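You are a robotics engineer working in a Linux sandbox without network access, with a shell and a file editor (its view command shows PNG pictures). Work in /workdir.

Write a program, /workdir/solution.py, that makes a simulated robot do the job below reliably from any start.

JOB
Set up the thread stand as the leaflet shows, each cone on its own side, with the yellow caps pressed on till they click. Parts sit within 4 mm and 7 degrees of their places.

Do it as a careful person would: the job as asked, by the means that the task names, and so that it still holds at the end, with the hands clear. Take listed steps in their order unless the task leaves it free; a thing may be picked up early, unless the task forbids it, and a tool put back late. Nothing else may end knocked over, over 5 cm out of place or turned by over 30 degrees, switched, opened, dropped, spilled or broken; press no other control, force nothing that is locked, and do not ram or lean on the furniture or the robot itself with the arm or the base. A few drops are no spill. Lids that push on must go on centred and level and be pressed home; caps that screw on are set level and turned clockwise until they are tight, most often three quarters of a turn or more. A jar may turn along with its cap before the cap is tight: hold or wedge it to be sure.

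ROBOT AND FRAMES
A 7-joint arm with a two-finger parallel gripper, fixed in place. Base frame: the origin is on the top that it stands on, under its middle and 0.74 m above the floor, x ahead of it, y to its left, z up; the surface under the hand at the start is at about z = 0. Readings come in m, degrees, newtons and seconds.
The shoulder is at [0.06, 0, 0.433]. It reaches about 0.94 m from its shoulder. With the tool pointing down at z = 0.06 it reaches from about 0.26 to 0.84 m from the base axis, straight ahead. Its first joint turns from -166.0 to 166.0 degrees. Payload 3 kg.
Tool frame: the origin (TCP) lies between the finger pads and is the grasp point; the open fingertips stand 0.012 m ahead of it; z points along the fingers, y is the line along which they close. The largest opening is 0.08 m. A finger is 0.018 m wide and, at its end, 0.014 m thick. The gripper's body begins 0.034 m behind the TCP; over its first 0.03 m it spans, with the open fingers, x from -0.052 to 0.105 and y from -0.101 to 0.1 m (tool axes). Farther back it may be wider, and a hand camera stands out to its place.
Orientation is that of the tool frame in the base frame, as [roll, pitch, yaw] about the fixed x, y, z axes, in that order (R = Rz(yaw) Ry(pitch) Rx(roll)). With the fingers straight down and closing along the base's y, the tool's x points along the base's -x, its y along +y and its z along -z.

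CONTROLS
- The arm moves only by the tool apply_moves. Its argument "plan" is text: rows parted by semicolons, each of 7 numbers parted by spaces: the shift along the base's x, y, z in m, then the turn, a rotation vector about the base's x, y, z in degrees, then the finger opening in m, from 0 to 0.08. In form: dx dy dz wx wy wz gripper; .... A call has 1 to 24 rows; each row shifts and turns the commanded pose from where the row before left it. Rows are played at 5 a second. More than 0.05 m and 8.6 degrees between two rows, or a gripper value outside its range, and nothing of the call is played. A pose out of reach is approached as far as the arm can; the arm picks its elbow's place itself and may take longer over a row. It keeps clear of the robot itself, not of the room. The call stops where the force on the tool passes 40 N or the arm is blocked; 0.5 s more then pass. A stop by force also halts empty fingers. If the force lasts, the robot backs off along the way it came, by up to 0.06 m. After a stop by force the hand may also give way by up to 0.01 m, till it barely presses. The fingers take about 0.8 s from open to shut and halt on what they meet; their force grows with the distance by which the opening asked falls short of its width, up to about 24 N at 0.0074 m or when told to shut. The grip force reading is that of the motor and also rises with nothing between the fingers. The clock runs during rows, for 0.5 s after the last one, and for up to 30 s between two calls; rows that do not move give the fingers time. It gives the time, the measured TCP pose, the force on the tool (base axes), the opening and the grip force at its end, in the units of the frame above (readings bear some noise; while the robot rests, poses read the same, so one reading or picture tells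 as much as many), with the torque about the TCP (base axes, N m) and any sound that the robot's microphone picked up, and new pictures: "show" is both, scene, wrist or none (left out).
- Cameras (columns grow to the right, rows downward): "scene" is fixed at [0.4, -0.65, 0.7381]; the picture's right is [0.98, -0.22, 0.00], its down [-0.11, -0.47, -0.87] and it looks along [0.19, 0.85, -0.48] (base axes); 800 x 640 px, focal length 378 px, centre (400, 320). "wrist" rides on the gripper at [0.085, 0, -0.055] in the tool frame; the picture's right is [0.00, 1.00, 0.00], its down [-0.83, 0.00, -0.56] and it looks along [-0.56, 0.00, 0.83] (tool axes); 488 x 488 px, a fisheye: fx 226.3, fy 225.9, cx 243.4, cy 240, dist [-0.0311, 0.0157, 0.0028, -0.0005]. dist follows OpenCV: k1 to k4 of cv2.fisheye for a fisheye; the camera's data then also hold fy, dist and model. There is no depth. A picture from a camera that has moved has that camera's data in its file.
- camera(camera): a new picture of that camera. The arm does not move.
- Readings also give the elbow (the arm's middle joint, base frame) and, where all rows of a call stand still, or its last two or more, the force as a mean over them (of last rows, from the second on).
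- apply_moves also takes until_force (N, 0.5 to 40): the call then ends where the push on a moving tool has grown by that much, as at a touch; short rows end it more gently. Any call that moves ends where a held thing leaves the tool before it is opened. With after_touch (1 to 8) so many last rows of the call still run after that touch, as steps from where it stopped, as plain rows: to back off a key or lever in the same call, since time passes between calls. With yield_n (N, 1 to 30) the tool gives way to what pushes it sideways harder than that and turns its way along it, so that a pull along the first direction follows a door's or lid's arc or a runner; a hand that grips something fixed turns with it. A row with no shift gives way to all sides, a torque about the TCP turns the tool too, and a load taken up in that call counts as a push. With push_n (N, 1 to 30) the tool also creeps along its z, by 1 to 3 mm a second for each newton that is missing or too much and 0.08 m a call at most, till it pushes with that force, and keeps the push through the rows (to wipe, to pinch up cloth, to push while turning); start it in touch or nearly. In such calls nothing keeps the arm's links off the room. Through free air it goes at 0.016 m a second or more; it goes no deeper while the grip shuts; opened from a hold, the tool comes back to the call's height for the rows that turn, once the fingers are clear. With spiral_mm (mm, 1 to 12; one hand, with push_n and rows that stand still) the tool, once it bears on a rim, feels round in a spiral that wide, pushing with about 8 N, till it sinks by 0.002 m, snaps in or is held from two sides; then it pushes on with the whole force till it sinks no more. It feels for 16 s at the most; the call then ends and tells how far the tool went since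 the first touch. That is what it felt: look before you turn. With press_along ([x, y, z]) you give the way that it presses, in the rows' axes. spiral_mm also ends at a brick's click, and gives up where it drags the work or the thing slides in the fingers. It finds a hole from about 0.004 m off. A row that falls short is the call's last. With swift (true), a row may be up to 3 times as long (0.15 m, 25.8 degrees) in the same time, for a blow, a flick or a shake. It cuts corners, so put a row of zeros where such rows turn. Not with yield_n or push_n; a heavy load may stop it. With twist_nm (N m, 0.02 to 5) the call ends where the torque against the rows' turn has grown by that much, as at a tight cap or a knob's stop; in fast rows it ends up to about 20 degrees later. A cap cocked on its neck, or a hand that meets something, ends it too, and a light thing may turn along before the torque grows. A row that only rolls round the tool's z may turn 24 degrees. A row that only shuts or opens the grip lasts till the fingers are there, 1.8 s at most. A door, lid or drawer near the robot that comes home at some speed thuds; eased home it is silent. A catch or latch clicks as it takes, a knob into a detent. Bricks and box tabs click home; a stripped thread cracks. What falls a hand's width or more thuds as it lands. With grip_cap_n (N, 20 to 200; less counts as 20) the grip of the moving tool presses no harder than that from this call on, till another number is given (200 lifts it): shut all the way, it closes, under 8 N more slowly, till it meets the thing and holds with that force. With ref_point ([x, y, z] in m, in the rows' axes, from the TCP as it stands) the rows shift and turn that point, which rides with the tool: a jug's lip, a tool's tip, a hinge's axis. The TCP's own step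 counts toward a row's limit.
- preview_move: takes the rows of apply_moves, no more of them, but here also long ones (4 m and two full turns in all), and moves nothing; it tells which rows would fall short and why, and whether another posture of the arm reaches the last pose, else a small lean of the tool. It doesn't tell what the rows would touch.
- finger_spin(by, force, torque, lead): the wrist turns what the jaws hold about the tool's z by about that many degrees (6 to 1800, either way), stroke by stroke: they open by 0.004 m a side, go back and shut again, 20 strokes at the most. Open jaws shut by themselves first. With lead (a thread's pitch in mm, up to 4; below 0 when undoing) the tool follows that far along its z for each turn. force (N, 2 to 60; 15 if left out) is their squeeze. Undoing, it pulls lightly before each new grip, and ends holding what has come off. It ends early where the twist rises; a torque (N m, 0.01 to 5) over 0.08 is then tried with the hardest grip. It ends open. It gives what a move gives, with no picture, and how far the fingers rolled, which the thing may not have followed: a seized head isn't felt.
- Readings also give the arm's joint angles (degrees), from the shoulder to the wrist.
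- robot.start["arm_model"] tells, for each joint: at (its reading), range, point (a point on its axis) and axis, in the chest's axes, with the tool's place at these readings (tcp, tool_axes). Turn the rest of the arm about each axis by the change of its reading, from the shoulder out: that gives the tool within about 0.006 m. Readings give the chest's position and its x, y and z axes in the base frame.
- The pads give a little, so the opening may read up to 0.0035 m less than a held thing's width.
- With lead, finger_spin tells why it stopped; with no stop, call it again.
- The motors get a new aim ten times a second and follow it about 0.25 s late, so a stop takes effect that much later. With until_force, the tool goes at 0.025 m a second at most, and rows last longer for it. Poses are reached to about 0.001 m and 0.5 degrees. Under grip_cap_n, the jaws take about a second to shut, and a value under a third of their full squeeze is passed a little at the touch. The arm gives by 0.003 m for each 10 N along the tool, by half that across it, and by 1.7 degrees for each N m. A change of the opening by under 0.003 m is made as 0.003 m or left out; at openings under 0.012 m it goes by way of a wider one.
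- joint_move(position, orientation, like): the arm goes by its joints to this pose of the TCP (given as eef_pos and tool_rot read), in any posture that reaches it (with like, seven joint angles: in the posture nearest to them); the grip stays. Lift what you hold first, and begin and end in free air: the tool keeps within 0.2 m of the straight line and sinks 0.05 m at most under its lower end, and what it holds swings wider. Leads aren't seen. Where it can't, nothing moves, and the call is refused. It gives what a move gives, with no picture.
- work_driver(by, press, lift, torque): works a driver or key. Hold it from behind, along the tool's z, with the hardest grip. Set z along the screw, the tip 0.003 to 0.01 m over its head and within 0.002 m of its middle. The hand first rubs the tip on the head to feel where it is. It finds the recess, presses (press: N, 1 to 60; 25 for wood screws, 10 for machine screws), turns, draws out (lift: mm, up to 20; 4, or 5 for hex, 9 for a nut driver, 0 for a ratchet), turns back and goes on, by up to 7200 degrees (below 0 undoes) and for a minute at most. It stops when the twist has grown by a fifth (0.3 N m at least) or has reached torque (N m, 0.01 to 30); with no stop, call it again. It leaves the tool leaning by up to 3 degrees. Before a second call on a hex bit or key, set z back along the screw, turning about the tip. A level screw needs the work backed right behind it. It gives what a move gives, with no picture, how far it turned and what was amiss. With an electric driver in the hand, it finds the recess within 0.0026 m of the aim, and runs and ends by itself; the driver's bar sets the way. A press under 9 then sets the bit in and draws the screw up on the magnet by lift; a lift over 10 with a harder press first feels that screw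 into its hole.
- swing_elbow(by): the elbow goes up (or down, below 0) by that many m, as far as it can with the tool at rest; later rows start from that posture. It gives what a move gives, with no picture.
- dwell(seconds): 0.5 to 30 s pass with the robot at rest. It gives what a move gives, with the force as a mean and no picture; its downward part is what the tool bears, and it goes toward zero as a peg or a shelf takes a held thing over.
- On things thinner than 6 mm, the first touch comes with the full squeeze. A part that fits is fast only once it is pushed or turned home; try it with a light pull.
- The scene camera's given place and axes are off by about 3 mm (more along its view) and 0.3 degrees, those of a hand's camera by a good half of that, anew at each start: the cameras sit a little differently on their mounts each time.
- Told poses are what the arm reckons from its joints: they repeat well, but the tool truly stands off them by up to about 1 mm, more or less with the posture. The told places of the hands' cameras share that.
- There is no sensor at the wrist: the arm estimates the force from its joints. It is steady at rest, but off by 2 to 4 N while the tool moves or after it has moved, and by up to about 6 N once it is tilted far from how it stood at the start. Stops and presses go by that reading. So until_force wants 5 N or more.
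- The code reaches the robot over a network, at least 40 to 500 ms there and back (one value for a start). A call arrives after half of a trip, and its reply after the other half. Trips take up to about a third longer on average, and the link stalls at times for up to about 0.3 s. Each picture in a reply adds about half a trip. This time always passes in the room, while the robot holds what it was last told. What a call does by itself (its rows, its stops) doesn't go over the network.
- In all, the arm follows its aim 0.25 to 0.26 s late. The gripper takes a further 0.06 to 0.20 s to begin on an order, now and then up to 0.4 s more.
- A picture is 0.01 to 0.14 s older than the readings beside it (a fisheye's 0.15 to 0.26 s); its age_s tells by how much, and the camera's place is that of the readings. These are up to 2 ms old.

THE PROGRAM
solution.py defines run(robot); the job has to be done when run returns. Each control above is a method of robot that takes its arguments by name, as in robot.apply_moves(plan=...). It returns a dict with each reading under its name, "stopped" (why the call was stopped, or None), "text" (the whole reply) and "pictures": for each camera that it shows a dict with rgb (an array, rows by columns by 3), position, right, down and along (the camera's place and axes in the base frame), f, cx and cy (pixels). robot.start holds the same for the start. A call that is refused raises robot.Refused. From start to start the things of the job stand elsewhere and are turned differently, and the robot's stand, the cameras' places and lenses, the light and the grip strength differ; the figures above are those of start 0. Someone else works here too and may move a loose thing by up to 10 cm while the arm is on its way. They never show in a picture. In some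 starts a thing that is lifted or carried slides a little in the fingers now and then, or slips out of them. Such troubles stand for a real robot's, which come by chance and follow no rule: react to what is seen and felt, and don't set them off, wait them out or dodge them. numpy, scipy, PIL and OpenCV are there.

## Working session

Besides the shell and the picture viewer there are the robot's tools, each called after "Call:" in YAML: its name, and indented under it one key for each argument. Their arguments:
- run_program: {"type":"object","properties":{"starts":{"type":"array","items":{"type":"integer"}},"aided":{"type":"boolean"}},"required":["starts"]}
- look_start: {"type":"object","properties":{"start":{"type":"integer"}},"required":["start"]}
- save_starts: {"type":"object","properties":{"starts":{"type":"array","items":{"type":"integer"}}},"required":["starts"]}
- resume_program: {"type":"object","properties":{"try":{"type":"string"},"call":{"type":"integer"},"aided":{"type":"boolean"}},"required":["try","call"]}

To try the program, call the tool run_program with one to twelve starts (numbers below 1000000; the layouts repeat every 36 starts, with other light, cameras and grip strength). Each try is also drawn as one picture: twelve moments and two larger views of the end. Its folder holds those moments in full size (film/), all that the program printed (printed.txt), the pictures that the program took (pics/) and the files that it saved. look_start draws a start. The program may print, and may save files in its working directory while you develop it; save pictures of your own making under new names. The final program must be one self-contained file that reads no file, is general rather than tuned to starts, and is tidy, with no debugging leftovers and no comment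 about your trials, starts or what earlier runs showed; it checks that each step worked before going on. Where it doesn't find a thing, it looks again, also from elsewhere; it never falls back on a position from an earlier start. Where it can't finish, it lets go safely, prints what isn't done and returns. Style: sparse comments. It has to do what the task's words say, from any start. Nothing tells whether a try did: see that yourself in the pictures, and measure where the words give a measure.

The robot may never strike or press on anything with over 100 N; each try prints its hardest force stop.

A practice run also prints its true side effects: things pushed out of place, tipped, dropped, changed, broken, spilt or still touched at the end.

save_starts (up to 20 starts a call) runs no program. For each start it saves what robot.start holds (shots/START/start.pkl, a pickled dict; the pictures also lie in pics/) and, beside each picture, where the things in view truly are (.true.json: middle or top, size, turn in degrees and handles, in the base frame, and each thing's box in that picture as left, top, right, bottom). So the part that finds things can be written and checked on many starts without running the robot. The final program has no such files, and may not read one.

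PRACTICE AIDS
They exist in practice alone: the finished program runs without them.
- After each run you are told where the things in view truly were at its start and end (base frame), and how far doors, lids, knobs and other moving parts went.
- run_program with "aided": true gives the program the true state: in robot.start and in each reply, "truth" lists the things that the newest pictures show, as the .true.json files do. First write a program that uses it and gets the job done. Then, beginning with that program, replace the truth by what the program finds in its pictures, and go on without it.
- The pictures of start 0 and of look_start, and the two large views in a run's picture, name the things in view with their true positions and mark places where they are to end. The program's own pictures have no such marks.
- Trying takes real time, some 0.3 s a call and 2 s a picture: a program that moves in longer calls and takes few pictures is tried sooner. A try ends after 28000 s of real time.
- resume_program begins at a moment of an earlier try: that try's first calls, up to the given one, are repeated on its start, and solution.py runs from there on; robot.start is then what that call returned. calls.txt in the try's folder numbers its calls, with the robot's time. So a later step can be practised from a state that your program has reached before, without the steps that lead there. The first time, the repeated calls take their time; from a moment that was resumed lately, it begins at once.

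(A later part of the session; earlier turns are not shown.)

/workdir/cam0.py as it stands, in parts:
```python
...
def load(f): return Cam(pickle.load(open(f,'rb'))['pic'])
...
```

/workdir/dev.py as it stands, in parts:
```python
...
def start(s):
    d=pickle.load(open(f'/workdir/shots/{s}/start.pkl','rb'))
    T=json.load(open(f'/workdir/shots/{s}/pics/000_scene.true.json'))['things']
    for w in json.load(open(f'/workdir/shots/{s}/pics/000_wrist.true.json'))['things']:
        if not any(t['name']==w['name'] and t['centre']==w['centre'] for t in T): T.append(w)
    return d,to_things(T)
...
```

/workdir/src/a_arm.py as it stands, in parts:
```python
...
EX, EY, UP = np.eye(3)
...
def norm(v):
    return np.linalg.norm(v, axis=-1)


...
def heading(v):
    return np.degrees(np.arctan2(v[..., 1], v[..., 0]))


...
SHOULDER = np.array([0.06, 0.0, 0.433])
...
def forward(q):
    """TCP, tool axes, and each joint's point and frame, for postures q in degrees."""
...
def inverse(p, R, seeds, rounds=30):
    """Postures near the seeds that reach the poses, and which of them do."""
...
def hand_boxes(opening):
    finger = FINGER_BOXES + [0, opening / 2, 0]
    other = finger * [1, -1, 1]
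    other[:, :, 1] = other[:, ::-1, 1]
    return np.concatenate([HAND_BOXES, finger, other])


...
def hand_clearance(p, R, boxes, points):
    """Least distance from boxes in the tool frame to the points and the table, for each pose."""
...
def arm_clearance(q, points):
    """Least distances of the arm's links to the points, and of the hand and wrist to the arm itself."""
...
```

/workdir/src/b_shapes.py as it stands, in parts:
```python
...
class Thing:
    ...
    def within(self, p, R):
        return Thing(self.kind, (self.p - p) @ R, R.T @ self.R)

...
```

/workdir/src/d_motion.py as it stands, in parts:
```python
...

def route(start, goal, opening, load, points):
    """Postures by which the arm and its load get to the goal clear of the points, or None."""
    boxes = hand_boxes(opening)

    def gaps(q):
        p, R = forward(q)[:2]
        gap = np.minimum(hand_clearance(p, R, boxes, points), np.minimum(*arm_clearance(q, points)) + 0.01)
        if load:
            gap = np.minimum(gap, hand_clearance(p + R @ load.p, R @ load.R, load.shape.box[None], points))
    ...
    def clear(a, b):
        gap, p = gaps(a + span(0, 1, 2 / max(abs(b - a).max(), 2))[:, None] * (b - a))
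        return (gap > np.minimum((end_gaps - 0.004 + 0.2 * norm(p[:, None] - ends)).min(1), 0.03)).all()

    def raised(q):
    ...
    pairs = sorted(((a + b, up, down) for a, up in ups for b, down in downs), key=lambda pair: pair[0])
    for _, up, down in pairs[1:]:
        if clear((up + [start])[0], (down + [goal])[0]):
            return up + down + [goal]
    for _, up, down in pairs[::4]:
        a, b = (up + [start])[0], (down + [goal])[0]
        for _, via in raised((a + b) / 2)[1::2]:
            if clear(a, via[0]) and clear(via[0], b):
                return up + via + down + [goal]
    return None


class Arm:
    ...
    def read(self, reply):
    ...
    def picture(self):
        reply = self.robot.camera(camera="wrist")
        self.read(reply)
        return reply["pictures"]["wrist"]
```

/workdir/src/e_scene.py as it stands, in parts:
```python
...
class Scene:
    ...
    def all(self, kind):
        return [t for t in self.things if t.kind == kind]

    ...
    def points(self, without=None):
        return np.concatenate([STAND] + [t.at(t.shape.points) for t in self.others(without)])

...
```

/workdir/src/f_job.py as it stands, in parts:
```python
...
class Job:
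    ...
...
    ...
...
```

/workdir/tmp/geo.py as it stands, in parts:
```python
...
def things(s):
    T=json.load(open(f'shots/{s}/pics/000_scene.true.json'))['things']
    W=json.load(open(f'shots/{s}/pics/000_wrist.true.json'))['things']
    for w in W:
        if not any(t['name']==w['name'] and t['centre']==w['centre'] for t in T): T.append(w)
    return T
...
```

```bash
        """Update a thing from the views, searching around if it has been moved; tells whether they show it."""
        others = self.others(thing)
        if agreement(thing, views, others)[1] < 0.3:
            return False
        score, pose = self.refined(thing, views)
        dev.found("follow", pose, score)  # dev
        if score < credible(thing.kind) + 0.05 and not thing.fitted:
            riders = [t for t in others if t.base is not thing]
            yaws = np.arange(-40, 41, 10) if thing.shape.symmetry else (0,)
            step = 0.003 if thing.kind in RODS else 0.006
            found = settle(thing, views, riders, 0.108, step, yaws, keep=3) + self.candidates(thing.kind, views, riders)
            better, elsewhere = max(found, key=lambda f: f[0] * (norm(f[1].middle - thing.middle) < 0.15))
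            dev.found("  search", elsewhere, better)  # dev
            if better > max(score + 0.12, credible(thing.kind) + 0.05) and not self.overlaps(elsewhere, riders):
                score, pose = better, elsewhere
                if thing.shape.radius < 0.1:
                    thing.base = self.support(pose.middle)[0]
        if score < credible(thing.kind):
            thing.doubt += 1
            return False
        self.move(thing, pose)
        thing.doubt = 0
        return True

    def refresh(self, view, around):
        """Update the loose things near a point."""
        for kind in COUNTS:
            for thing in self.all(kind):
                near = norm((thing.middle - around)[:2]) < 0.12 + thing.shape.radius
                if near and not thing.fitted and kind != "leaflet":
                    self.follow(thing, [view])


def pose_in_hand(load, view, others):
    """The held thing's pose in the tool frame after any slide between the pads, and its agreement."""
    p, R = view.tool_p, view.tool_R
    view.carried = []
    best = load.out_of(p, R)
    fit(best, [view], others, spread(1, 0.3, 1, 0.5, 0.7, 1 if load.shape.symmetry else 0), 3, R, p)
    score = agreement(best, [view], others)[0]
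    dev.found("held", best, score)  # dev
    shifts = grid(span(-0.012, 0.012, 0.002), [0], span(-0.016, 0.02, 0.002)) @ R.T
    trials = []
    for pitch in span(-20, 20, 4):
        trial = load.out_of(p, R @ rot(1, pitch))
        scores = sweep(trial, [view], others, shifts, 0.001) - 3 * norm(shifts) - abs(pitch) / 300
        trial.p += shifts[scores.argmax()]
        trials.append((scores.max(), trial))
    margin = 0.04
    for _, trial in sorted(trials, key=lambda f: -f[0])[:3]:
        fit(trial, [view], others, spread(2, 0.3, 2, 0.5, 2, 1 if load.shape.symmetry else 0), 4, R, p, rounds=3)
        slid = agreement(trial, [view], others)[0]
        if slid > score + margin:
            best, score, margin = trial, slid, 0
            dev.found("  slid", best, score)  # dev
    view.carried = [best]
    return best.within(p, R), score
E
cat > src/f_job.py <<'E'


# ---------------------------------------------------------------- the job

class Fitting:
    """How a part is gripped and fitted, in mm: the grasp's height and width, the seat's height over the
    table, how far above the seat the part meets its mate, and from how far above that the camera sees both."""

    def __init__(self, grasp, width, seat, depth, hover, mate=None):
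        self.grasp, self.width, self.seat, self.depth, self.hover = MM * np.array([grasp, width, seat, depth, hover])
        self.mate = mate


FITTINGS = {
    "spindle": Fitting(100, 12, 10, 18, 35),
    "holder": Fitting(20, 24, 28, 107, 65, "spindle"),
    "red cone": Fitting(66, 42, 38, 97, 65, "spindle"),
    "blue cone": Fitting(66, 42, 38, 97, 65, "spindle"),
    "cap": Fitting(10, 26, 124, 11, 35, "spindle"),
    "mast": Fitting(146, 12, 10, 26, 35),
    "guide": Fitting(10, 19.5, 165, 18, 35, "mast"),
}
SITES = {"left": ROUND_SOCKETS[0], "right": ROUND_SOCKETS[1], "back": SQUARE_SOCKET}
LEAFLET_STEPS = [("spindle", "left"), ("spindle", "right"), ("holder", "left"), ("holder", "right"),
                 ("red cone", "left"), ("blue cone", "right"), ("cap", "left"), ("cap", "right"),
                 ("mast", "back"), ("guide", "back")]
TILT_COSTS = {0: 0, 15: 0.7, -15: 0.9, 30: 1.4, -30: 1.8, 45: 2.4, -45: 3.0, 60: 3.6}
APPROACH = 0.11
TOUCH = 8


def grasps(part, tilt):
    """Tool poses that grip the part with the given tilt against its axis."""
    kind, symmetry = part.kind, part.shape.symmetry
    yaws = np.arange(0, 360, 90 if symmetry else 15)
    R = part.R @ tool_axes(yaws, tilt)
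    local = np.tile(FITTINGS[kind].grasp * UP, (len(yaws), 1))
    floor = np.full(len(yaws), part.at(part.shape.corners)[:, 2].min())
    if kind == "holder":
        floor += 0.01
    if kind == "guide":
        local[::2, 1] = 0.005
        floor[1::2] += 0.006
    p = part.at(local)
    tips = (R[:, 2] @ box_corners(FINGER_BOXES[:1] * [0.9, 0, 1]).T).min(1) - 0.03 * abs(R[:, 2, 1])
    p[:, 2] = np.maximum(p[:, 2], floor + 0.002 - tips)
    return p, R


class Job:
    def __init__(self, robot):
        self.arm, self.scene, self.mount = Arm(robot), Scene(), Mount()
        self.balance, self.load, self.fitted = None, None, {}

    @property
    def foot(self):
        return self.scene.all("foot")[0]

    # ------------------------------------------------------------ looking

    def look(self):
        picture = self.arm.picture()
        view = View(picture, self.arm.p, self.arm.R, self.arm.width, self.mount, self.balance)
        self.balance = view.balance
        dev.view(self, view, picture)  # dev
        return view

    def travel(self, goal):
        path = route(self.arm.q, goal, self.arm.width, self.load, self.scene.points())
        if path is None:
            raise Trouble("there is no free way for the arm")
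        dev.log("travel", len(path), np.round(goal))  # dev
        for q in path:
            if not self.arm.swing(q):
                raise Trouble("the arm was stopped on its way")

    def look_at(self, point, distance, yaw=None):
        """Take a picture of a point from a free place, with the hand turned to about that yaw if given."""
        options = grid(np.arange(0, 360, 30) if yaw is None else yaw + span(-40, 40, 20), (-15, 0, 20, 40), (1, 1.25, 1.6))
        R = tool_axes(options[:, 0], options[:, 1])
        p = point - R @ CAMERA - (R @ rot(1, -20) @ UP) * distance * options[:, 2:]
        points = self.scene.points()
        q, cost = best_postures(p, R, points, self.arm.q)
        cost += abs(options[:, 1]) / 25 + 3 * (options[:, 2] - 1)
        cost += 0 if yaw is None else abs(options[:, 0] - yaw) / 40
        cost[hand_clearance(p, R, hand_boxes(0.08), points) < 0.04] = np.inf
        if np.isinf(cost.min()):
            raise Trouble("there is no free place to look from")
        self.travel(q[cost.argmin()])
        return self.look()

    def overview(self, bearings, radius=0.5):
        """Pictures of the table from high above."""
        views = []
        for bearing in sorted(bearings, reverse=bool(self.arm.q[0] > 0)):
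            p = SHOULDER * [1, 1, 0] + rot(2, bearing) @ [radius, 0, 0.48]
            self.travel(best_postures(p[None], tool_axes(bearing, 0)[None], STAND, self.arm.q)[0][0])
            views.append(self.look())
        return views

    def survey(self):
        self.arm.slide(np.r_[self.arm.p[:2], max(self.arm.p[2], 0.45)])
        for bearings, radius in (((-60, -20, 20, 60), 0.5), ((-80, -40, 0, 40, 80), 0.42), ((-70, -35, 0, 35, 70), 0.6)):
            self.scene.discover(self.overview(bearings, radius), COUNTS)
            if "leaflet" in self.scene.missing():
                continue
            for tray in self.scene.all("cone tray") + self.scene.all("spindle tray"):
                view = self.look_at(tray.p + 0.03 * UP, 0.33)
                self.scene.refresh(view, tray.p)
                self.scene.discover([view], COUNTS)
            if not self.scene.missing():
                return
        if {"leaflet", "foot"} & set(self.scene.missing()):
            raise Trouble("can't find the " + ", ".join(self.scene.missing()))

    def calibrate(self):
        """Find how the camera sits on its mount from pictures of the foot from all round."""
        bearing = heading(self.foot.p - SHOULDER)
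        views = []
        for yaw, distance in ((-90, 0.2), (0, 0.3), (90, 0.2), (180, 0.2)):
            view = self.look_at(self.foot.p, distance, bearing + yaw)
            before = self.foot.copy()
            if self.scene.follow(self.foot, [view]):
                views = [view] + (views if norm(self.foot.p - before.p) < 0.012 else [])
        if len(views) > 1:
            pose = self.foot.copy()
            fit(pose, views, self.scene.others(self.foot), spread(5, 5, 0.5, 0.1, 0.1, 2), 5,
                mount_sigma=spread(2, 2, 2, 0.2, 0.2, 0.2), rounds=4)
            dev.found("calibrated", pose, agreement(pose, views, [])[0], np.round(self.mount.error * np.r_[[1000] * 3, [57.3] * 3], 2))  # dev
            pose.p[2], pose.R = 0, rot(2, heading(pose.R[:, 0]))
            self.scene.move(self.foot, pose)

    # ------------------------------------------------------------ planning

    def seat(self, kind, site):
        return Thing(kind, MM * SITES[site] * [1, 1, 0] + FITTINGS[kind].seat * UP, np.eye(3)).out_of(self.foot.p, self.foot.R)

    def mouth(self, kind, site):
        """Where the part's underside first meets its mate."""
        fitting = FITTINGS[kind]
        return self.fitted[fitting.mate, site].top if fitting.mate else self.seat(kind, site).at(fitting.depth * UP)

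    def plan_fit(self, load, site, without=None):
        """The cheapest way to fit a part held like this: its cost, the posture above and the part's turn."""
        fitting, seat = FITTINGS[load.kind], self.seat(load.kind, site)
        yaws = np.arange(0, 360, load.shape.symmetry or 15)
        R = seat.R @ rot(2, yaws) @ load.R.T
        short = self.shortfall(load, site)
        p = seat.p + short * UP - R @ load.p
        mate = self.fitted.get((fitting.mate, site))
        points = np.concatenate([STAND] + [t.at(t.shape.points) for t in self.scene.things if t not in (mate, without)])
        boxes = hand_boxes(fitting.width + 0.016)
        strokes = np.tile((fitting.depth - short + fitting.hover) * UP, (len(p), 1))
        cost, postures = rate_strokes(p, R, strokes, hand_clearance(p, R, boxes, points) + 0.004, boxes, points, self.arm.q)
        best = cost.argmin()
        return cost[best], postures[best], yaws[best]

    def shortfall(self, load, site):
        """How far above its seat the part has to be let go, as the rod through it would meet the palm."""
        fitting = FITTINGS[load.kind]
        lengths = span(0, fitting.depth, 0.001)
        tips = load.at(lengths[:, None] * UP)
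        hits = np.zeros(len(lengths), bool)
        for low, high in HAND_BOXES if fitting.mate else []:
            hits |= ((tips > low - [0.007, 0.007, 0.004]) & (tips < high + [0.007, 0.007, 0.004])).all(1)
        return fitting.depth - lengths[hits].min(initial=fitting.depth)

    def plan_pick(self, part, site):
        """The cheapest grasp from which the part can be fitted: cost, posture above, and the grasp's tilt and number."""
        points, own = self.scene.points(part), part.at(part.shape.points)
        boxes = hand_boxes(FITTINGS[part.kind].width + 0.024)
        best = (np.inf, None, None, None)
        for tilt, penalty in TILT_COSTS.items():
            if best[0] < penalty + 1:
                break
            p, R = grasps(part, tilt)
            gap = np.minimum(hand_clearance(p, R, boxes[:6], points), hand_clearance(p, R, boxes[:6], own) + 0.012)
            gap = np.minimum(gap, hand_clearance(p, R, boxes[6:], points[points[:, 2] > 0.005]) + 0.005)
            cost, postures = rate_strokes(p, R, APPROACH * way_out(R), gap, boxes, points, self.arm.q)
            if part.kind == "guide":
                cost[1::2] += 1
            for i in np.argsort(cost)[:4 if part.kind == "guide" else 1]:
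                if cost[i] + penalty < best[0]:
                    total = cost[i] + penalty + self.plan_fit(part.within(p[i], R[i]), site, part)[0] / 2
                    best = min(best, (total, postures[i], tilt, i), key=lambda b: b[0])
        return best

    # ------------------------------------------------------------ handling

    def pick(self, kind, site):
        arm, fitting = self.arm, FITTINGS[kind]
        loose = [t for t in self.scene.all(kind) if not t.fitted]
        if not loose:
            raise Trouble(f"no {kind} is in sight")
        (cost, posture, tilt, number), part = min(((self.plan_pick(t, site), t) for t in loose), key=lambda f: f[0][0])
        dev.log("pick", kind, site, "cost", round(cost, 2), "tilt", tilt, number)  # dev
        if np.isinf(cost):
            raise Trouble(f"the {kind} can't be gripped where it is")
        arm.grip(0.08)
        self.travel(posture)
        planned, views = part.copy(), []
        for distance in (0.045, 0):
            views.append(self.look())
            self.scene.refresh(views[-1], part.middle)
            if part.doubt:
                raise Trouble(f"the {kind} isn't where it was")
            if norm(part.middle - planned.middle) > 0.01 or norm(turn_between(planned.R, part.R)) > 0.15:
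                raise Trouble(f"the {kind} has been moved")
            self.scene.move(part, self.scene.refined(part, views, 2.5)[1])
            dev.found("aim", part, 0)  # dev
            p, R = (v[number] for v in grasps(part, tilt))
            if distance:
                arm.opening = min(fitting.width + 0.024, 0.08)
            if not arm.slide(p + distance * way_out(R), R, until_force=TOUCH):
                raise Trouble(f"the hand met something on its way to the {kind}")
        view = self.look()
        score, pose = self.scene.refined(part, [view], 3)
        dev.found("between", pose, score)  # dev
        load = (pose if score > credible(kind) else part).within(arm.p, arm.R)
        arm.grip(0)
        dev.log("gripped", arm.width, "in tool", np.round(load.p * 1000, 1))  # dev
        if abs(arm.width - fitting.width) > 0.005:
            raise Trouble(f"the fingers missed the {kind}")
        self.scene.things.remove(part)
        self.load = centred(load)
        if not arm.shift(0.05 * UP, step=0.01):
            raise Trouble(f"the {kind} didn't come along")

    def watch_load(self):
        """Look again, and find how the part lies in the fingers."""
        view = self.look()
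        kind = self.load.kind
        if self.arm.width < FITTINGS[kind].width * 0.6:
            raise Trouble(f"the {kind} slipped out")
        self.load, score = pose_in_hand(self.load, view, self.scene.things)
        dev.log("load", np.round(self.load.p * 1000, 1), np.round(self.load.R[:, 2], 3), self.arm.width)  # dev
        return view

    def bring(self, point, R, **options):
        """Move the held part to a pose."""
        tool = R @ self.load.R.T
        return self.arm.slide(point - tool @ self.load.p, tool, **options)

    def put(self, site):
        arm, kind = self.arm, self.load.kind
        fitting = FITTINGS[kind]
        mate = self.fitted.get((fitting.mate, site))
        self.watch_load()
        for attempt in range(5):
            cost, posture, yaw = self.plan_fit(self.load, site)
            dev.log("put", kind, site, "cost", round(cost, 2), "yaw", yaw)  # dev
            if np.isinf(cost):
                raise Trouble(f"the {kind} can't be fitted as it is held")
            planned = self.foot.copy()
            self.travel(posture)
            view = self.watch_load()
            self.scene.refresh(view, self.foot.p)
            if self.foot.doubt:
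                raise Trouble("the foot isn't where it was")
            if norm(self.foot.p - planned.p) > 0.015 or norm(turn_between(planned.R, self.foot.R)) > 0.15:
                continue
            if mate:
                self.scene.follow(mate, [view])
            R = self.foot.R @ rot(2, yaw)
            self.bring(self.mouth(kind, site) + 0.01 * UP, R, until_force=TOUCH)
            view = self.watch_load()
            self.scene.follow(self.foot, [view])
            self.bring(self.mouth(kind, site) + 0.004 * UP, R, until_force=TOUCH)
            if self.insert(site, R):
                break
            arm.shift((self.mouth(kind, site)[2] + fitting.hover - self.load.out_of(arm.p, arm.R).p[2]) * UP)
        else:
            raise Trouble(f"the {kind} won't go on")
        part = self.seat(kind, site)
        part.base, part.fitted = self.foot, True
        self.let_go()
        self.scene.things.append(part)
        self.fitted[kind, site] = part
        view = self.look()
        self.scene.follow(self.foot, [view])
        trial = part.copy()
        fit(trial, [view], self.scene.others(part), spread(1, 1, 3, 1, 1, 2 if part.shape.symmetry else 0))
        dev.found("seated", trial, agreement(trial, [view], self.scene.others(part))[0], np.round((trial.p - part.p) * 1000, 1))  # dev

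    def insert(self, site, R):
        """Lower the part into its place; tells whether it went in."""
        arm, kind = self.arm, self.load.kind
        fitting, seat = FITTINGS[kind], self.seat(kind, site)
        mouth, short = self.mouth(kind, site), self.shortfall(self.load, site)

        def height():
            return self.load.out_of(arm.p, arm.R).p[2] - seat.p[2]

        def on_axis(above):
            return seat.p + (mouth - seat.p) * [above / fitting.depth, above / fitting.depth, 0] + above * UP

        self.bring(mouth - 0.008 * UP, R, step=0.003, until_force=TOUCH)
        dev.log("entered", round(height() * 1000, 1), "of", fitting.depth, "short", short, arm.force)  # dev
        if height() > fitting.depth - 0.005:
            return False
        self.bring(on_axis(short if short else -0.004), R, step=0.005, until_force=TOUCH)
        dev.log("down", round(height() * 1000, 1), arm.force, arm.clicks)  # dev
        if kind == "cap":
            arm.shift(-0.016 * UP, step=0.001, until_force=28)
            dev.log("pressed", round(height() * 1000, 1), arm.force, arm.clicks)  # dev
            arm.shift(0.006 * UP)
            dev.log("eased", round(height() * 1000, 1), arm.force, arm.clicks)  # dev
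        return height() < short + 0.004

    def let_go(self):
        self.arm.grip(self.arm.width + 0.018)
        self.load = None
        self.arm.shift(0.03 * way_out(self.arm.R), step=0.015)
        self.arm.opening = 0.08
        self.arm.shift(0.06 * UP)

    def work(self):
        self.survey()
        self.calibrate()
        for kind, site in LEAFLET_STEPS:
            for attempt in range(3):
                try:
                    self.pick(kind, site)
                    self.put(site)
                    break
                except Trouble as trouble:
                    print(f"{kind}, {site}: {trouble}")
                    dev.log("TROUBLE", trouble)  # dev
                    if self.load:
                        return
                    self.arm.grip(0.06)
                    self.arm.shift(0.05 * UP)
            else:
                return
        self.arm.shift(0.08 * UP)


def centred(load):
    """A part's pose in the tool frame once the pads have squared and centred it."""
    axis = load.R[:, 2]
    R = turn(np.cross(axis, unit(axis * [1, 0, 1]))) @ load.R
    if load.shape.symmetry:
        R = R @ rot(2, wrap(heading(R[1]), 90))
    grasp = load.at(FITTINGS[load.kind].grasp * UP) * [1, 0, 1]
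    return Thing(load.kind, grasp - R[:, 2] * FITTINGS[load.kind].grasp, R)


def run(robot):
    dev.begin(robot)  # dev
    Job(robot).work()
E
cat > devhook.py <<'E'
import pickle, time, numpy as np
KIND={'thread stand foot':'foot','cone spindle':'spindle','cone holder':'holder','red thread cone':'red cone','blue thread cone':'blue cone','guide mast':'mast','thread guide':'guide','spindle cap':'cap','thread stand leaflet':'leaflet','thread cone tray':'cone tray','spindle tray':'spindle tray'}
F=None; V=None; truth=[]; t=0; n=0; calls=0; known={}; t0=time.process_time()
def begin(robot):
    global F,V,n,calls,known,truth,t0
    F=open('log.txt','w'); V=open('views.pkl','wb'); n=0; calls=-1; known={}; truth=[]; t0=time.process_time()
def log(*a):
    if F: print('%6.1f c%d'%(t,calls),*a,file=F,flush=True)
def reply(r):
    global truth,t,calls
    t=r.get('t',t); calls+=1
    if r.get('pictures') and r.get('truth') is not None: truth=r['truth']
    if r.get('stopped'): log('   stopped:',str(r['stopped'])[:110])
    for l in r.get('text','').split('\n'):
        if any(w in l for w in('sound','click','thud','heard','microphone')): log('   SOUND',l)
def view(job,v,pic):
    global n
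    n+=1
    if V:
        pickle.dump(dict(n=n,call=calls,pic={k:x for k,x in pic.items() if k!='rgb'},p=v.tool_p,R=v.tool_R,width=job.arm.width,mount=job.mount.error.copy(),balance=v.balance,truth=truth,
            things=[(x.kind,x.p.copy(),x.R.copy(),x.fitted) for x in job.scene.things],load=job.load and (job.load.kind,job.load.p,job.load.R)),V); V.flush()
    log('-- view',n,'tcp',np.round(v.tool_p,3),'cpu %.0f'%(time.process_time()-t0))
def found(what,th,score,*more):
    c=[x for x in truth if KIND.get(x['name'])==th.kind]; s=''
    if c:
        m=th.middle; x=min(c,key=lambda x:np.linalg.norm(np.array(x['centre'])-m)); e=(m-x['centre'])*1000
        s='err %5.1f %5.1f %5.1f'%tuple(e)
        if th.shape.symmetry: s+=' yaw %4.1f'%((np.degrees(np.arctan2(th.R[1,0],th.R[0,0]))-x['yaw']+th.shape.symmetry/2)%th.shape.symmetry-th.shape.symmetry/2)
        s+=' lean %.1f/%s'%(th.lean,x['tilt'])
    else: s='at %.0f %.0f %.0f lean %.1f'%(*(th.middle*1000),th.lean)
    log('  ',what,th.kind,'%.2f'%score,s,*more)
E
cat > build.py <<'E'
import glob,sys
s=''.join(open(f).read() for f in sorted(glob.glob('/workdir/src/*.py')))
if 'final' in sys.argv:
    s=''.join(l for l in s.splitlines(True) if not l.rstrip().endswith('# dev'))
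    assert 'dev.' not in s
else:
    s="import sys; sys.path.insert(0,'/workdir'); import devhook as dev\n"+s
compile(s,'solution.py','exec'); open('/workdir/solution.py','w').write(s); print(s.count('\n'),'lines')
E
sed -i 's/^for _f in sorted/import sys; sys.path.insert(0,"\/workdir"); import devhook as dev\nfor _f in sorted/' dev.py
cat > tmp/t5.py <<'E'
exec(open('dev.py').read())
import sys
class FakeArm: q=np.array([0,0,0,120,0,60,0.])
for s in ([int(a) for a in sys.argv[1:]] or STARTS):
    d,T=start(s); j=Job.__new__(Job); j.arm=FakeArm(); j.scene=Scene(); j.scene.things=T; j.fitted={}; j.load=None
    if j.scene.missing(): print(s,'missing',j.scene.missing())
    out=[]; t0=time.time()
    for kind,site in LEAFLET_STEPS:
        loose=[t for t in j.scene.all(kind) if not t.fitted]
        if not loose or not j.scene.all('foot'): break
        (c,q,tilt,i),part=min(((j.plan_pick(t,site),t) for t in loose),key=lambda f:f[0][0])
        if np.isinf(c): out.append(kind+':NONE'); 
        else:
            r1=route(j.arm.q,q,.08,None,j.scene.points())
            p,R=(v[i] for v in grasps(part,tilt)); load=part.within(p,R); j.scene.things.remove(part)
            q2,ok=inverse((p+.05*UP)[None],R[None],q[None]); j.arm.q=q2[0]
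            c2,q3,yaw=j.plan_fit(load,site); r2=route(q2[0],q3,.03,load,j.scene.points()); j.arm.q=q3
            out.append('%s:%d/%.1f/%s%s'%(kind[:2],tilt,c,len(r1) if r1 else 'X',len(r2) if r2 else 'X'))
        seat=j.seat(kind,site); seat.fitted=True; j.fitted[kind,site]=seat; j.scene.things.append(seat)
    print(s,' '.join(out),'%.0fs'%(time.time()-t0),flush=True)
E
python3 build.py; OMP_NUM_THREADS=1 timeout 560 python3 tmp/t5.py
```

```text
/dev/vda        252G  1.7G   80G   2% /
1331 lines
0 missing ['spindle tray']
0 sp:0/0.3/23 sp:0/0.3/33 ho:0/0.2/22 ho:0/0.3/13 re:0/1.2/13 bl:0/0.6/11 ca:15/1.7/13 ca:0/2.6/33 ma:0/0.1/11 gu:30/2.7/23 3s
1 sp:0/0.3/13 sp:0/0.2/22 ho:0/0.4/22 ho:15/1.2/13 re:30/1.8/13 bl:0/0.2/11 ca:0/0.3/12 ca:30/5.3/22 ma:0/0.2/11 gu:0/0.4/22 3s
2 missing ['leaflet', 'spindle tray', 'cone tray']
2 sp:0/0.3/13 sp:0/0.2/22 ho:30/1.6/32 ho:15/2.9/22 re:0/0.2/11 bl:0/0.2/11 ca:0/0.4/12 ca:0/0.4/11 ma:0/0.1/11 gu:0/0.4/22 2s
3 missing ['spindle tray', 'cone tray']
3 sp:45/4.2/12 sp:45/3.5/1X ho:0/1.5/23 ho:15/1.4/12 re:15/1.1/11 bl:0/0.2/11 ca:0/0.3/12 ca:30/3.9/22 ma:15/1.7/11 gu:0/0.3/12 4s
4 sp:15/1.3/13 sp:15/1.3/22 ho:30/2.3/3X ho:0/3.0/XX re:0/0.2/11 bl:0/0.2/11 ca:0/0.4/12 ca:15/1.3/11 ma:0/0.7/11 gu:0/0.4/22 3s
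5 missing ['spindle tray']
5 sp:0/0.3/22 sp:0/0.2/33 ho:0/0.1/23 ho:0/0.2/23 re:15/1.1/12 bl:0/0.5/12 ca:0/1.4/13 ca:30/2.6/33 ma:0/0.1/11 gu:30/2.2/33 3s
6 sp:0/0.2/13 sp:15/1.0/32 ho:0/0.2/32 ho:0/0.6/13 re:15/1.1/13 bl:0/0.4/12 ca:0/0.8/12 ca:30/2.4/22 ma:0/0.1/11 gu:15/2.0/33 3s
7 missing ['leaflet', 'cone tray']
7 sp:0/0.3/13 sp:30/2.4/32 ho:0/0.2/22 ho:15/1.0/12 re:15/1.0/12 bl:0/0.4/11 ca:0/1.0/13 ca:30/1.8/22 ma:0/0.1/11 gu:30/2.8/13 3s
8 missing ['cone tray']
8 sp:0/1.3/12 sp:15/1.2/22 ho:15/1.8/22 ho:30/2.1/22 re:15/1.1/12 bl:0/0.2/11 ca:0/0.3/12 ca:15/1.3/21 ma:0/0.2/11 gu:0/0.4/22 2s
9 sp:45/3.7/12 sp:45/3.2/1X ho:15/1.3/32 ho:0/1.4/23 re:15/1.0/11 bl:0/0.1/11 ca:0/0.3/12 ca:30/2.3/22 ma:15/1.6/11 gu:0/0.3/22 4s
10 missing ['spindle tray']
10 sp:0/0.3/13 sp:15/1.0/22 ho:0/0.2/22 ho:0/0.4/13 re:15/1.0/13 bl:0/0.7/12 ca:15/1.6/12 ca:30/2.7/33 ma:0/0.1/11 gu:30/2.4/23 3s
11 missing ['spindle tray']
11 sp:0/1.2/13 sp:30/2.3/33 ho:0/0.2/32 ho:15/1.0/12 re:0/0.8/12 bl:0/0.1/12 ca:0/0.4/12 ca:15/2.0/32 ma:0/0.1/12 gu:15/1.6/22 3s
12 missing ['cone tray']
12 sp:0/1.2/12 sp:15/1.2/22 ho:0/1.7/32 ho:30/2.0/22 re:15/1.1/12 bl:0/0.2/11 ca:0/0.3/12 ca:30/2.3/22 ma:0/0.3/11 gu:0/0.4/22 3s
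13 missing ['spindle tray']
13 sp:0/0.3/13 sp:15/1.4/32 ho:0/0.2/22 ho:15/1.0/12 re:0/0.4/12 bl:0/0.1/12 ca:0/0.3/13 ca:15/1.8/22 ma:0/0.1/11 gu:0/1.3/23 3s
14 missing ['spindle tray']
14 sp:0/0.3/13 sp:15/1.2/33 ho:0/0.2/22 ho:0/1.3/12 re:0/0.3/13 bl:0/0.1/12 ca:0/0.6/13 ca:15/1.9/22 ma:0/0.1/11 gu:15/1.8/33 3s
15 missing ['cone tray']
15 sp:60/4.0/12 sp:45/3.7/1X ho:0/1.5/23 ho:15/1.6/13 re:15/1.0/11 bl:0/0.2/11 ca:0/0.3/12 ca:30/2.2/22 ma:15/1.4/11 gu:0/0.3/12 3s
16 sp:0/0.9/13 sp:30/2.3/23 ho:0/0.2/22 ho:15/1.0/12 re:0/0.7/12 bl:0/0.1/11 ca:0/0.4/13 ca:15/2.0/32 ma:0/0.2/11 gu:15/1.6/23 3s
17 sp:0/0.3/13 sp:15/1.0/23 ho:0/0.2/23 ho:0/0.2/23 re:0/0.4/12 bl:0/0.1/12 ca:0/0.4/13 ca:15/1.9/23 ma:0/0.1/11 gu:15/1.6/23 3s
18 missing ['leaflet', 'spindle tray', 'cone tray']
18 sp:0/0.3/13 sp:30/2.6/32 ho:0/0.2/32 ho:30/1.9/22 re:0/0.5/12 bl:0/0.1/11 ca:0/0.3/13 ca:15/1.3/22 ma:0/0.1/12 gu:0/1.3/23 3s
19 missing ['spindle tray']
19 sp:0/0.3/13 sp:30/2.5/33 ho:0/0.2/23 ho:15/1.6/23 re:0/1.1/12 bl:0/0.1/12 ca:0/0.3/13 ca:15/1.9/22 ma:0/0.1/11 gu:0/1.5/22 4s
20 missing ['cone tray']
20 sp:45/3.2/12 sp:45/2.9/2X ho:15/1.1/21 ho:0/1.4/22 re:0/0.2/11 bl:0/0.2/11 ca:0/0.3/12 ca:15/1.4/22 ma:15/1.2/13 gu:0/0.3/12 4s
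21 missing ['leaflet', 'cone tray']
21 sp:45/2.8/12 sp:45/2.8/13 ho:0/1.5/33 ho:0/1.3/12 re:0/0.2/12 bl:0/0.2/11 ca:0/0.3/12 ca:30/2.2/22 ma:30/1.8/12 gu:0/1.3/12 3s
22 sp:60/5.2/1X sp:60/6.9/23 ho:15/1.5/33 ho:30/1.9/12 re:0/0.3/11 bl:0/0.2/11 ca:0/0.6/12 ca:30/2.3/22 ma:15/1.4/11 gu:0/0.3/12 4s
23 missing ['cone tray']
23 sp:45/4.5/12 sp:45/3.6/1X ho:0/1.5/23 ho:15/1.5/12 re:15/1.0/11 bl:0/0.2/11 ca:0/0.3/12 ca:30/2.5/22 ma:15/1.5/12 gu:0/0.3/12 3s
24 missing ['spindle tray']
24 sp:0/0.3/13 sp:0/0.3/32 ho:0/0.1/22 ho:0/0.2/23 re:0/0.2/13 bl:0/0.1/12 ca:0/0.3/13 ca:15/1.6/22 ma:0/0.1/11 gu:0/0.9/22 3s
25 missing ['leaflet', 'cone tray']
25 sp:45/3.9/12 sp:45/3.4/1X ho:15/1.4/32 ho:0/1.4/23 re:0/0.5/11 bl:0/0.2/11 ca:0/0.3/13 ca:15/2.3/22 ma:15/1.5/11 gu:0/0.3/12 3s
26 missing ['leaflet', 'spindle tray']
26 sp:30/2.8/13 sp:-15/3.8/23 ho:0/0.3/32 ho:15/1.1/12 re:0/1.0/13 bl:0/0.2/12 ca:0/0.8/12 ca:15/2.2/23 ma:0/0.2/11 gu:15/2.0/33 3s
27 missing ['spindle tray', 'cone tray']
27 sp:45/4.0/12 sp:45/3.3/1X ho:15/1.4/32 ho:0/1.5/22 re:15/1.1/11 bl:0/0.2/11 ca:0/0.3/13 ca:30/4.7/22 ma:15/1.6/11 gu:0/0.3/12 3s
28 missing ['leaflet', 'cone tray']
28 sp:0/0.3/13 sp:15/1.1/12 ho:0/0.2/21 ho:0/0.2/12 re:0/1.6/12 bl:0/0.3/12 ca:0/1.1/13 ca:15/2.2/22 ma:0/0.1/11 gu:15/2.1/23 2s
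29 missing ['spindle tray', 'cone tray']
29 sp:30/2.6/13 sp:30/3.4/13 ho:0/1.5/33 ho:0/1.5/23 re:0/0.2/11 bl:0/0.2/11 ca:0/0.3/12 ca:15/1.3/21 ma:30/2.9/32 gu:0/0.4/12 4s
30 sp:0/0.3/23 sp:0/0.2/33 ho:0/0.2/22 ho:0/0.2/12 re:15/1.4/12 bl:0/1.1/11 ca:15/1.6/13 ca:30/3.1/33 ma:0/0.1/11 gu:30/3.1/23 3s
31 missing ['spindle tray']
31 sp:0/0.3/13 sp:30/2.5/33 ho:0/0.2/22 ho:15/1.2/23 re:0/0.3/13 bl:0/0.2/12 ca:0/0.8/13 ca:15/1.7/22 ma:0/0.1/11 gu:15/1.8/23 4s
32 missing ['leaflet']
32 sp:0/0.2/13 sp:0/0.2/33 ho:0/0.2/32 ho:0/0.2/23 re:15/1.6/13 bl:0/0.9/12 ca:0/1.7/12 ca:30/2.8/33 ma:0/0.1/11 gu:30/2.1/22 3s
33 missing ['spindle tray']
33 sp:0/0.3/22 sp:15/1.0/23 ho:0/0.2/21 ho:0/0.2/12 re:15/1.1/12 bl:0/0.5/12 ca:0/1.2/13 ca:30/2.6/33 ma:0/0.2/11 gu:30/2.1/33 3s
35 missing ['leaflet', 'cone tray']
35 sp:0/0.2/12 sp:0/0.2/33 ho:0/0.1/23 ho:0/0.2/22 re:0/0.2/13 bl:0/0.2/11 ca:0/0.7/13 ca:15/1.1/22 ma:0/0.1/11 gu:15/1.8/13 2s
```

```bash
cd /workdir; cat > tmp/t6.py <<'E'
exec(open('dev.py').read())
for s in (0,3,17,24,33,35):
    d,T=start(s)
    print(s,[(t.kind[:3],round(norm((t.p-SHOULDER)[:2]),2),int(heading(t.p-SHOULDER))) for t in T if t.kind in('cap','guide','spindle','holder')])
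class FakeArm: q=np.array([0,0,0,120,0,60,0.])
d,T=start(3); j=Job.__new__(Job); j.arm=FakeArm(); j.scene=Scene(); j.scene.things=T; j.fitted={}; j.load=None
part=max(j.scene.all('spindle'),key=lambda t:norm(t.p))
c,q,tilt,i=j.plan_pick(part,'left'); p,R=(v[i] for v in grasps(part,tilt)); load=part.within(p,R); j.scene.things.remove(part)
q2,ok=inverse((p+.05*UP)[None],R[None],q[None]); print(ok,q2.round()); j.arm.q=q2[0]
c2,q3,yaw=j.plan_fit(load,'left'); print(c2,q3.round())
pts=j.scene.points()
qq=q2+np.linspace(0,1,15)[:,None]*(q3-q2); P,RR=forward(qq)[:2]
print(np.c_[P,hand_clearance(P,RR,hand_boxes(.012),pts),hand_clearance(P+RR@load.p,RR@load.R,load.shape.box[None],pts),*arm_clearance(qq,pts)].round(3))
E
python3 tmp/t6.py
```

```text
0 [('spi', np.float64(0.78), 66), ('hol', np.float64(0.75), 75), ('spi', np.float64(0.71), 65), ('hol', np.float64(0.65), 75), ('gui', np.float64(0.23), 29), ('cap', np.float64(0.29), 42), ('cap', np.float64(0.25), 11)]
3 [('spi', np.float64(0.17), 13), ('hol', np.float64(0.27), -4), ('spi', np.float64(0.23), 23), ('hol', np.float64(0.34), 8), ('gui', np.float64(0.76), 28), ('cap', np.float64(0.69), 30), ('cap', np.float64(0.84), 30)]
17 [('spi', np.float64(0.8), -25), ('hol', np.float64(0.74), -17), ('spi', np.float64(0.73), -27), ('hol', np.float64(0.64), -20), ('gui', np.float64(0.29), -57), ('cap', np.float64(0.36), -50), ('cap', np.float64(0.28), -73)]
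24 [('spi', np.float64(0.79), -26), ('hol', np.float64(0.73), -18), ('spi', np.float64(0.73), -28), ('hol', np.float64(0.63), -21), ('gui', np.float64(0.32), -58), ('cap', np.float64(0.39), -52), ('cap', np.float64(0.3), -73)]
33 [('spi', np.float64(0.8), 69), ('hol', np.float64(0.72), 76), ('spi', np.float64(0.74), 66), ('hol', np.float64(0.63), 71), ('gui', np.float64(0.24), 33), ('cap', np.float64(0.31), 40), ('cap', np.float64(0.22), 14)]
35 [('spi', np.float64(0.75), -30), ('hol', np.float64(0.72), -21), ('spi', np.float64(0.68), -31), ('hol', np.float64(0.62), -22), ('gui', np.float64(0.28), -77), ('cap', np.float64(0.33), -66), ('cap', np.float64(0.3), -92)]
[ True] [[ -0.  19.  -0. 154.  38.  65.   5.]]
0.19004456848934279 [ 11.  55.  -0.  79.   5. 106.   4.]
[[0.272 0.091 0.154 0.019 0.057 0.118 0.083]
 [0.298 0.094 0.154 0.02  0.037 0.126 0.114]
 [0.323 0.096 0.154 0.011 0.025 0.138 0.145]
 [0.347 0.099 0.154 0.025 0.034 0.152 0.175]
 [0.37  0.101 0.154 0.042 0.046 0.168 0.204]
 [0.392 0.103 0.154 0.06  0.046 0.185 0.232]
 [0.413 0.104 0.154 0.079 0.051 0.186 0.26 ]
 [0.434 0.106 0.154 0.097 0.056 0.186 0.286]
 [0.453 0.107 0.155 0.105 0.048 0.187 0.299]
 [0.472 0.108 0.155 0.103 0.047 0.188 0.305]
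 [0.49  0.109 0.156 0.104 0.05  0.19  0.31 ]
 [0.507 0.11  0.157 0.106 0.039 0.191 0.315]
 [0.524 0.11  0.159 0.11  0.032 0.193 0.32 ]
 [0.539 0.111 0.161 0.116 0.033 0.195 0.323]
 [0.554 0.112 0.163 0.119 0.036 0.198 0.326]]
```

```bash
cd /workdir; python3 - <<'E'
s=open('src/d_motion.py').read()
s=s.replace('''def route(start, goal, opening, load, points):''','''def route(start, goal, opening, load, points, margin=0.03):''')
s=s.replace('''        return (gap > np.minimum((end_gaps - 0.004 + 0.2 * norm(p[:, None] - ends)).min(1), 0.03)).all()
''','''        aside = norm((p[:, None] - ends) * [1, 1, 0])
        return (gap > np.minimum((np.minimum(end_gaps - 0.004, 0.7 * end_gaps) + 4 * margin * aside).min(1), margin)).all()
''')
s=s.replace('''                return up + via + down + [goal]
    return None
''','''                return up + via + down + [goal]
    return route(start, goal, opening, load, points, margin / 2) if margin > 0.01 else None
''')
open('src/d_motion.py','w').write(s)
E
python3 build.py; OMP_NUM_THREADS=1 timeout 560 python3 tmp/t5.py 3 4 9 15 20 22 23 25 27 | grep -v missing
```

```text
1332 lines
3 sp:45/4.2/12 sp:45/3.5/12 ho:0/1.5/23 ho:15/1.4/12 re:15/1.1/11 bl:0/0.2/11 ca:0/0.3/12 ca:30/3.9/22 ma:15/1.7/11 gu:0/0.3/12 3s
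4 sp:15/1.3/13 sp:15/1.3/22 ho:30/2.3/32 ho:0/3.0/22 re:0/0.2/11 bl:0/0.2/11 ca:0/0.4/12 ca:15/1.3/11 ma:0/0.7/11 gu:0/0.4/22 4s
9 sp:45/3.7/12 sp:45/3.2/12 ho:15/1.3/32 ho:0/1.4/23 re:15/1.0/11 bl:0/0.1/11 ca:0/0.3/12 ca:30/2.3/22 ma:15/1.6/11 gu:0/0.3/22 3s
15 sp:60/4.0/12 sp:45/3.7/13 ho:0/1.5/23 ho:15/1.6/13 re:15/1.0/11 bl:0/0.2/11 ca:0/0.3/12 ca:30/2.2/22 ma:15/1.4/11 gu:0/0.3/12 3s
20 sp:45/3.2/12 sp:45/2.9/22 ho:15/1.1/21 ho:0/1.4/22 re:0/0.2/11 bl:0/0.2/11 ca:0/0.3/12 ca:15/1.4/21 ma:15/1.2/13 gu:0/0.3/12 3s
22 sp:60/5.2/12 sp:60/6.9/23 ho:15/1.5/33 ho:30/1.9/12 re:0/0.3/11 bl:0/0.2/11 ca:0/0.6/12 ca:30/2.3/22 ma:15/1.4/11 gu:0/0.3/12 3s
23 sp:45/4.5/12 sp:45/3.6/13 ho:0/1.5/23 ho:15/1.5/12 re:15/1.0/11 bl:0/0.2/11 ca:0/0.3/12 ca:30/2.5/22 ma:15/1.5/12 gu:0/0.3/12 3s
25 sp:45/3.9/12 sp:45/3.4/13 ho:15/1.4/32 ho:0/1.4/23 re:0/0.5/11 bl:0/0.2/11 ca:0/0.3/13 ca:15/2.3/21 ma:15/1.5/11 gu:0/0.3/12 3s
27 sp:45/4.0/12 sp:45/3.3/13 ho:15/1.4/32 ho:0/1.5/22 re:15/1.1/11 bl:0/0.2/11 ca:0/0.3/12 ca:30/4.7/22 ma:15/1.6/11 gu:0/0.3/12 3s
```

Call:
run_program:
  starts: [17]
  aided: true

```text
start 17: the program crashed; ended at 4 s after 3 calls; force stops 0; side effects: none; picture: runs/008_start17/film.png
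truly, at the start (base frame, m): thread stand foot middle [0.469, -0.283, 0.018], turned 178.0 degrees; cone spindle middle [0.781, -0.337, 0.067], turned -180.0 degrees; cone holder middle [0.761, -0.222, 0.018], turned -180.0 degrees; red thread cone middle [0.154, -0.343, 0.044], turned 175.0 degrees; cone spindle middle [0.711, -0.338, 0.067], turned -180.0 degrees; cone holder middle [0.661, -0.223, 0.018], turned -180.0 degrees; blue thread cone middle [0.263, -0.352, 0.044], turned 175.0 degrees; guide mast middle [0.641, -0.338, 0.091], turned -180.0 degrees; thread guide middle [0.219, -0.22, 0.013], turned 175.0 degrees; spindle cap middle [0.289, -0.279, 0.013], turned 175.0 degrees; spindle cap middle [0.14, -0.267, 0.013], turned 175.0 degrees; thread cone tray middle [0.214, -0.278, 0.007], turned 175.0 degrees; thread stand leaflet middle [0.49, -0.555, 0.133], turned 180.0 degrees; spindle tray middle [0.711, -0.268, 0.014], turned -180.0 degrees
truly, at the end (base frame, m): thread stand foot middle [0.469, -0.283, 0.018], turned 178.0 degrees; cone spindle middle [0.781, -0.337, 0.067], turned -180.0 degrees; cone holder middle [0.761, -0.222, 0.018], turned -180.0 degrees; red thread cone middle [0.154, -0.343, 0.044], turned 175.0 degrees; cone spindle middle [0.711, -0.338, 0.067], turned -180.0 degrees; cone holder middle [0.661, -0.223, 0.018], turned -180.0 degrees; blue thread cone middle [0.263, -0.352, 0.044], turned 175.0 degrees; guide mast middle [0.641, -0.338, 0.091], turned -180.0 degrees; thread guide middle [0.219, -0.22, 0.013], turned 175.0 degrees; spindle cap middle [0.289, -0.279, 0.013], turned 175.0 degrees; spindle cap middle [0.14, -0.267, 0.013], turned 175.0 degrees
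Traceback (most recent call last):
  File "solution.py", line 1332, in run
    Job(robot).work()
    ~~~~~~~~~~~~~~~^^
  File "solution.py", line 1300, in work
    self.survey()
    ~~~~~~~~~~~^^
  File "solution.py", line 1086, in survey
    self.scene.discover(self.overview(bearings, radius), COUNTS)
                        ~~~~~~~~~~~~~^^^^^^^^^^^^^^^^^^
  File "solution.py", line 1080, in overview
    views.append(self.look())
                 ~~~~~~~~~^^
  File "solution.py", line 1044, in look
    picture = self.arm.picture()
  File "solution.py", line 826, in picture
    self.read(reply)
    ~~~~~~~~~^^^^^^^
  File "solution.py", line 789, in read
    self.p = np.array(reply["eef_pos"], float)
                      ~~~~~^^^^^^^^^^^
KeyError: 'eef_pos'
```

```bash
cd /workdir; python3 - <<'E'
s=open('src/d_motion.py').read()
s=s.replace('''        reply = self.robot.camera(camera="wrist")
''','''        reply = self.robot.apply_moves(plan=f"0 0 0 0 0 0 {self.opening:.6f}", show="wrist")
''')
open('src/d_motion.py','w').write(s)
E
python3 build.py
```

```text
1332 lines
```

Call:
run_program:
  starts: [17]
  aided: true

```text
start 17: the program ran to its end; ended at 143 s after 81 calls; force stops 0; side effects: none; picture: runs/009_start17/film.png
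truly, at the start (base frame, m): thread stand foot middle [0.469, -0.283, 0.018], turned 178.0 degrees; cone spindle middle [0.781, -0.337, 0.067], turned -180.0 degrees; cone holder middle [0.761, -0.222, 0.018], turned -180.0 degrees; red thread cone middle [0.154, -0.343, 0.044], turned 175.0 degrees; cone spindle middle [0.711, -0.338, 0.067], turned -180.0 degrees; cone holder middle [0.661, -0.223, 0.018], turned -180.0 degrees; blue thread cone middle [0.263, -0.352, 0.044], turned 175.0 degrees; guide mast middle [0.641, -0.338, 0.091], turned -180.0 degrees; thread guide middle [0.219, -0.22, 0.013], turned 175.0 degrees; spindle cap middle [0.289, -0.279, 0.013], turned 175.0 degrees; spindle cap middle [0.14, -0.267, 0.013], turned 175.0 degrees; thread cone tray middle [0.214, -0.278, 0.007], turned 175.0 degrees; thread stand leaflet middle [0.49, -0.555, 0.133], turned 180.0 degrees; spindle tray middle [0.711, -0.268, 0.014], turned -180.0 degrees
truly, at the end (base frame, m): thread stand foot middle [0.469, -0.283, 0.018], turned 178.0 degrees; cone spindle middle [0.781, -0.337, 0.067], turned -180.0 degrees; cone holder middle [0.761, -0.222, 0.018], turned -180.0 degrees; red thread cone middle [0.154, -0.343, 0.044], turned 175.0 degrees; cone spindle middle [0.524, -0.267, 0.073], turned 177.0 degrees; cone holder middle [0.661, -0.223, 0.018], turned -180.0 degrees; blue thread cone middle [0.263, -0.352, 0.044], turned 175.0 degrees; guide mast middle [0.641, -0.338, 0.091], turned -180.0 degrees; thread guide middle [0.219, -0.22, 0.013], turned 175.0 degrees; spindle cap middle [0.289, -0.279, 0.013], turned 175.0 degrees; spindle cap middle [0.14, -0.267, 0.013], turned 175.0 degrees; thread stand leaflet middle [0.49, -0.555, 0.133],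 turned 180.0 degrees; spindle tray middle [0.711, -0.268, 0.014], turned -180.0 degrees
spindle, right: no spindle is in sight
spindle, right: no spindle is in sight
spindle, right: no spindle is in sight
```

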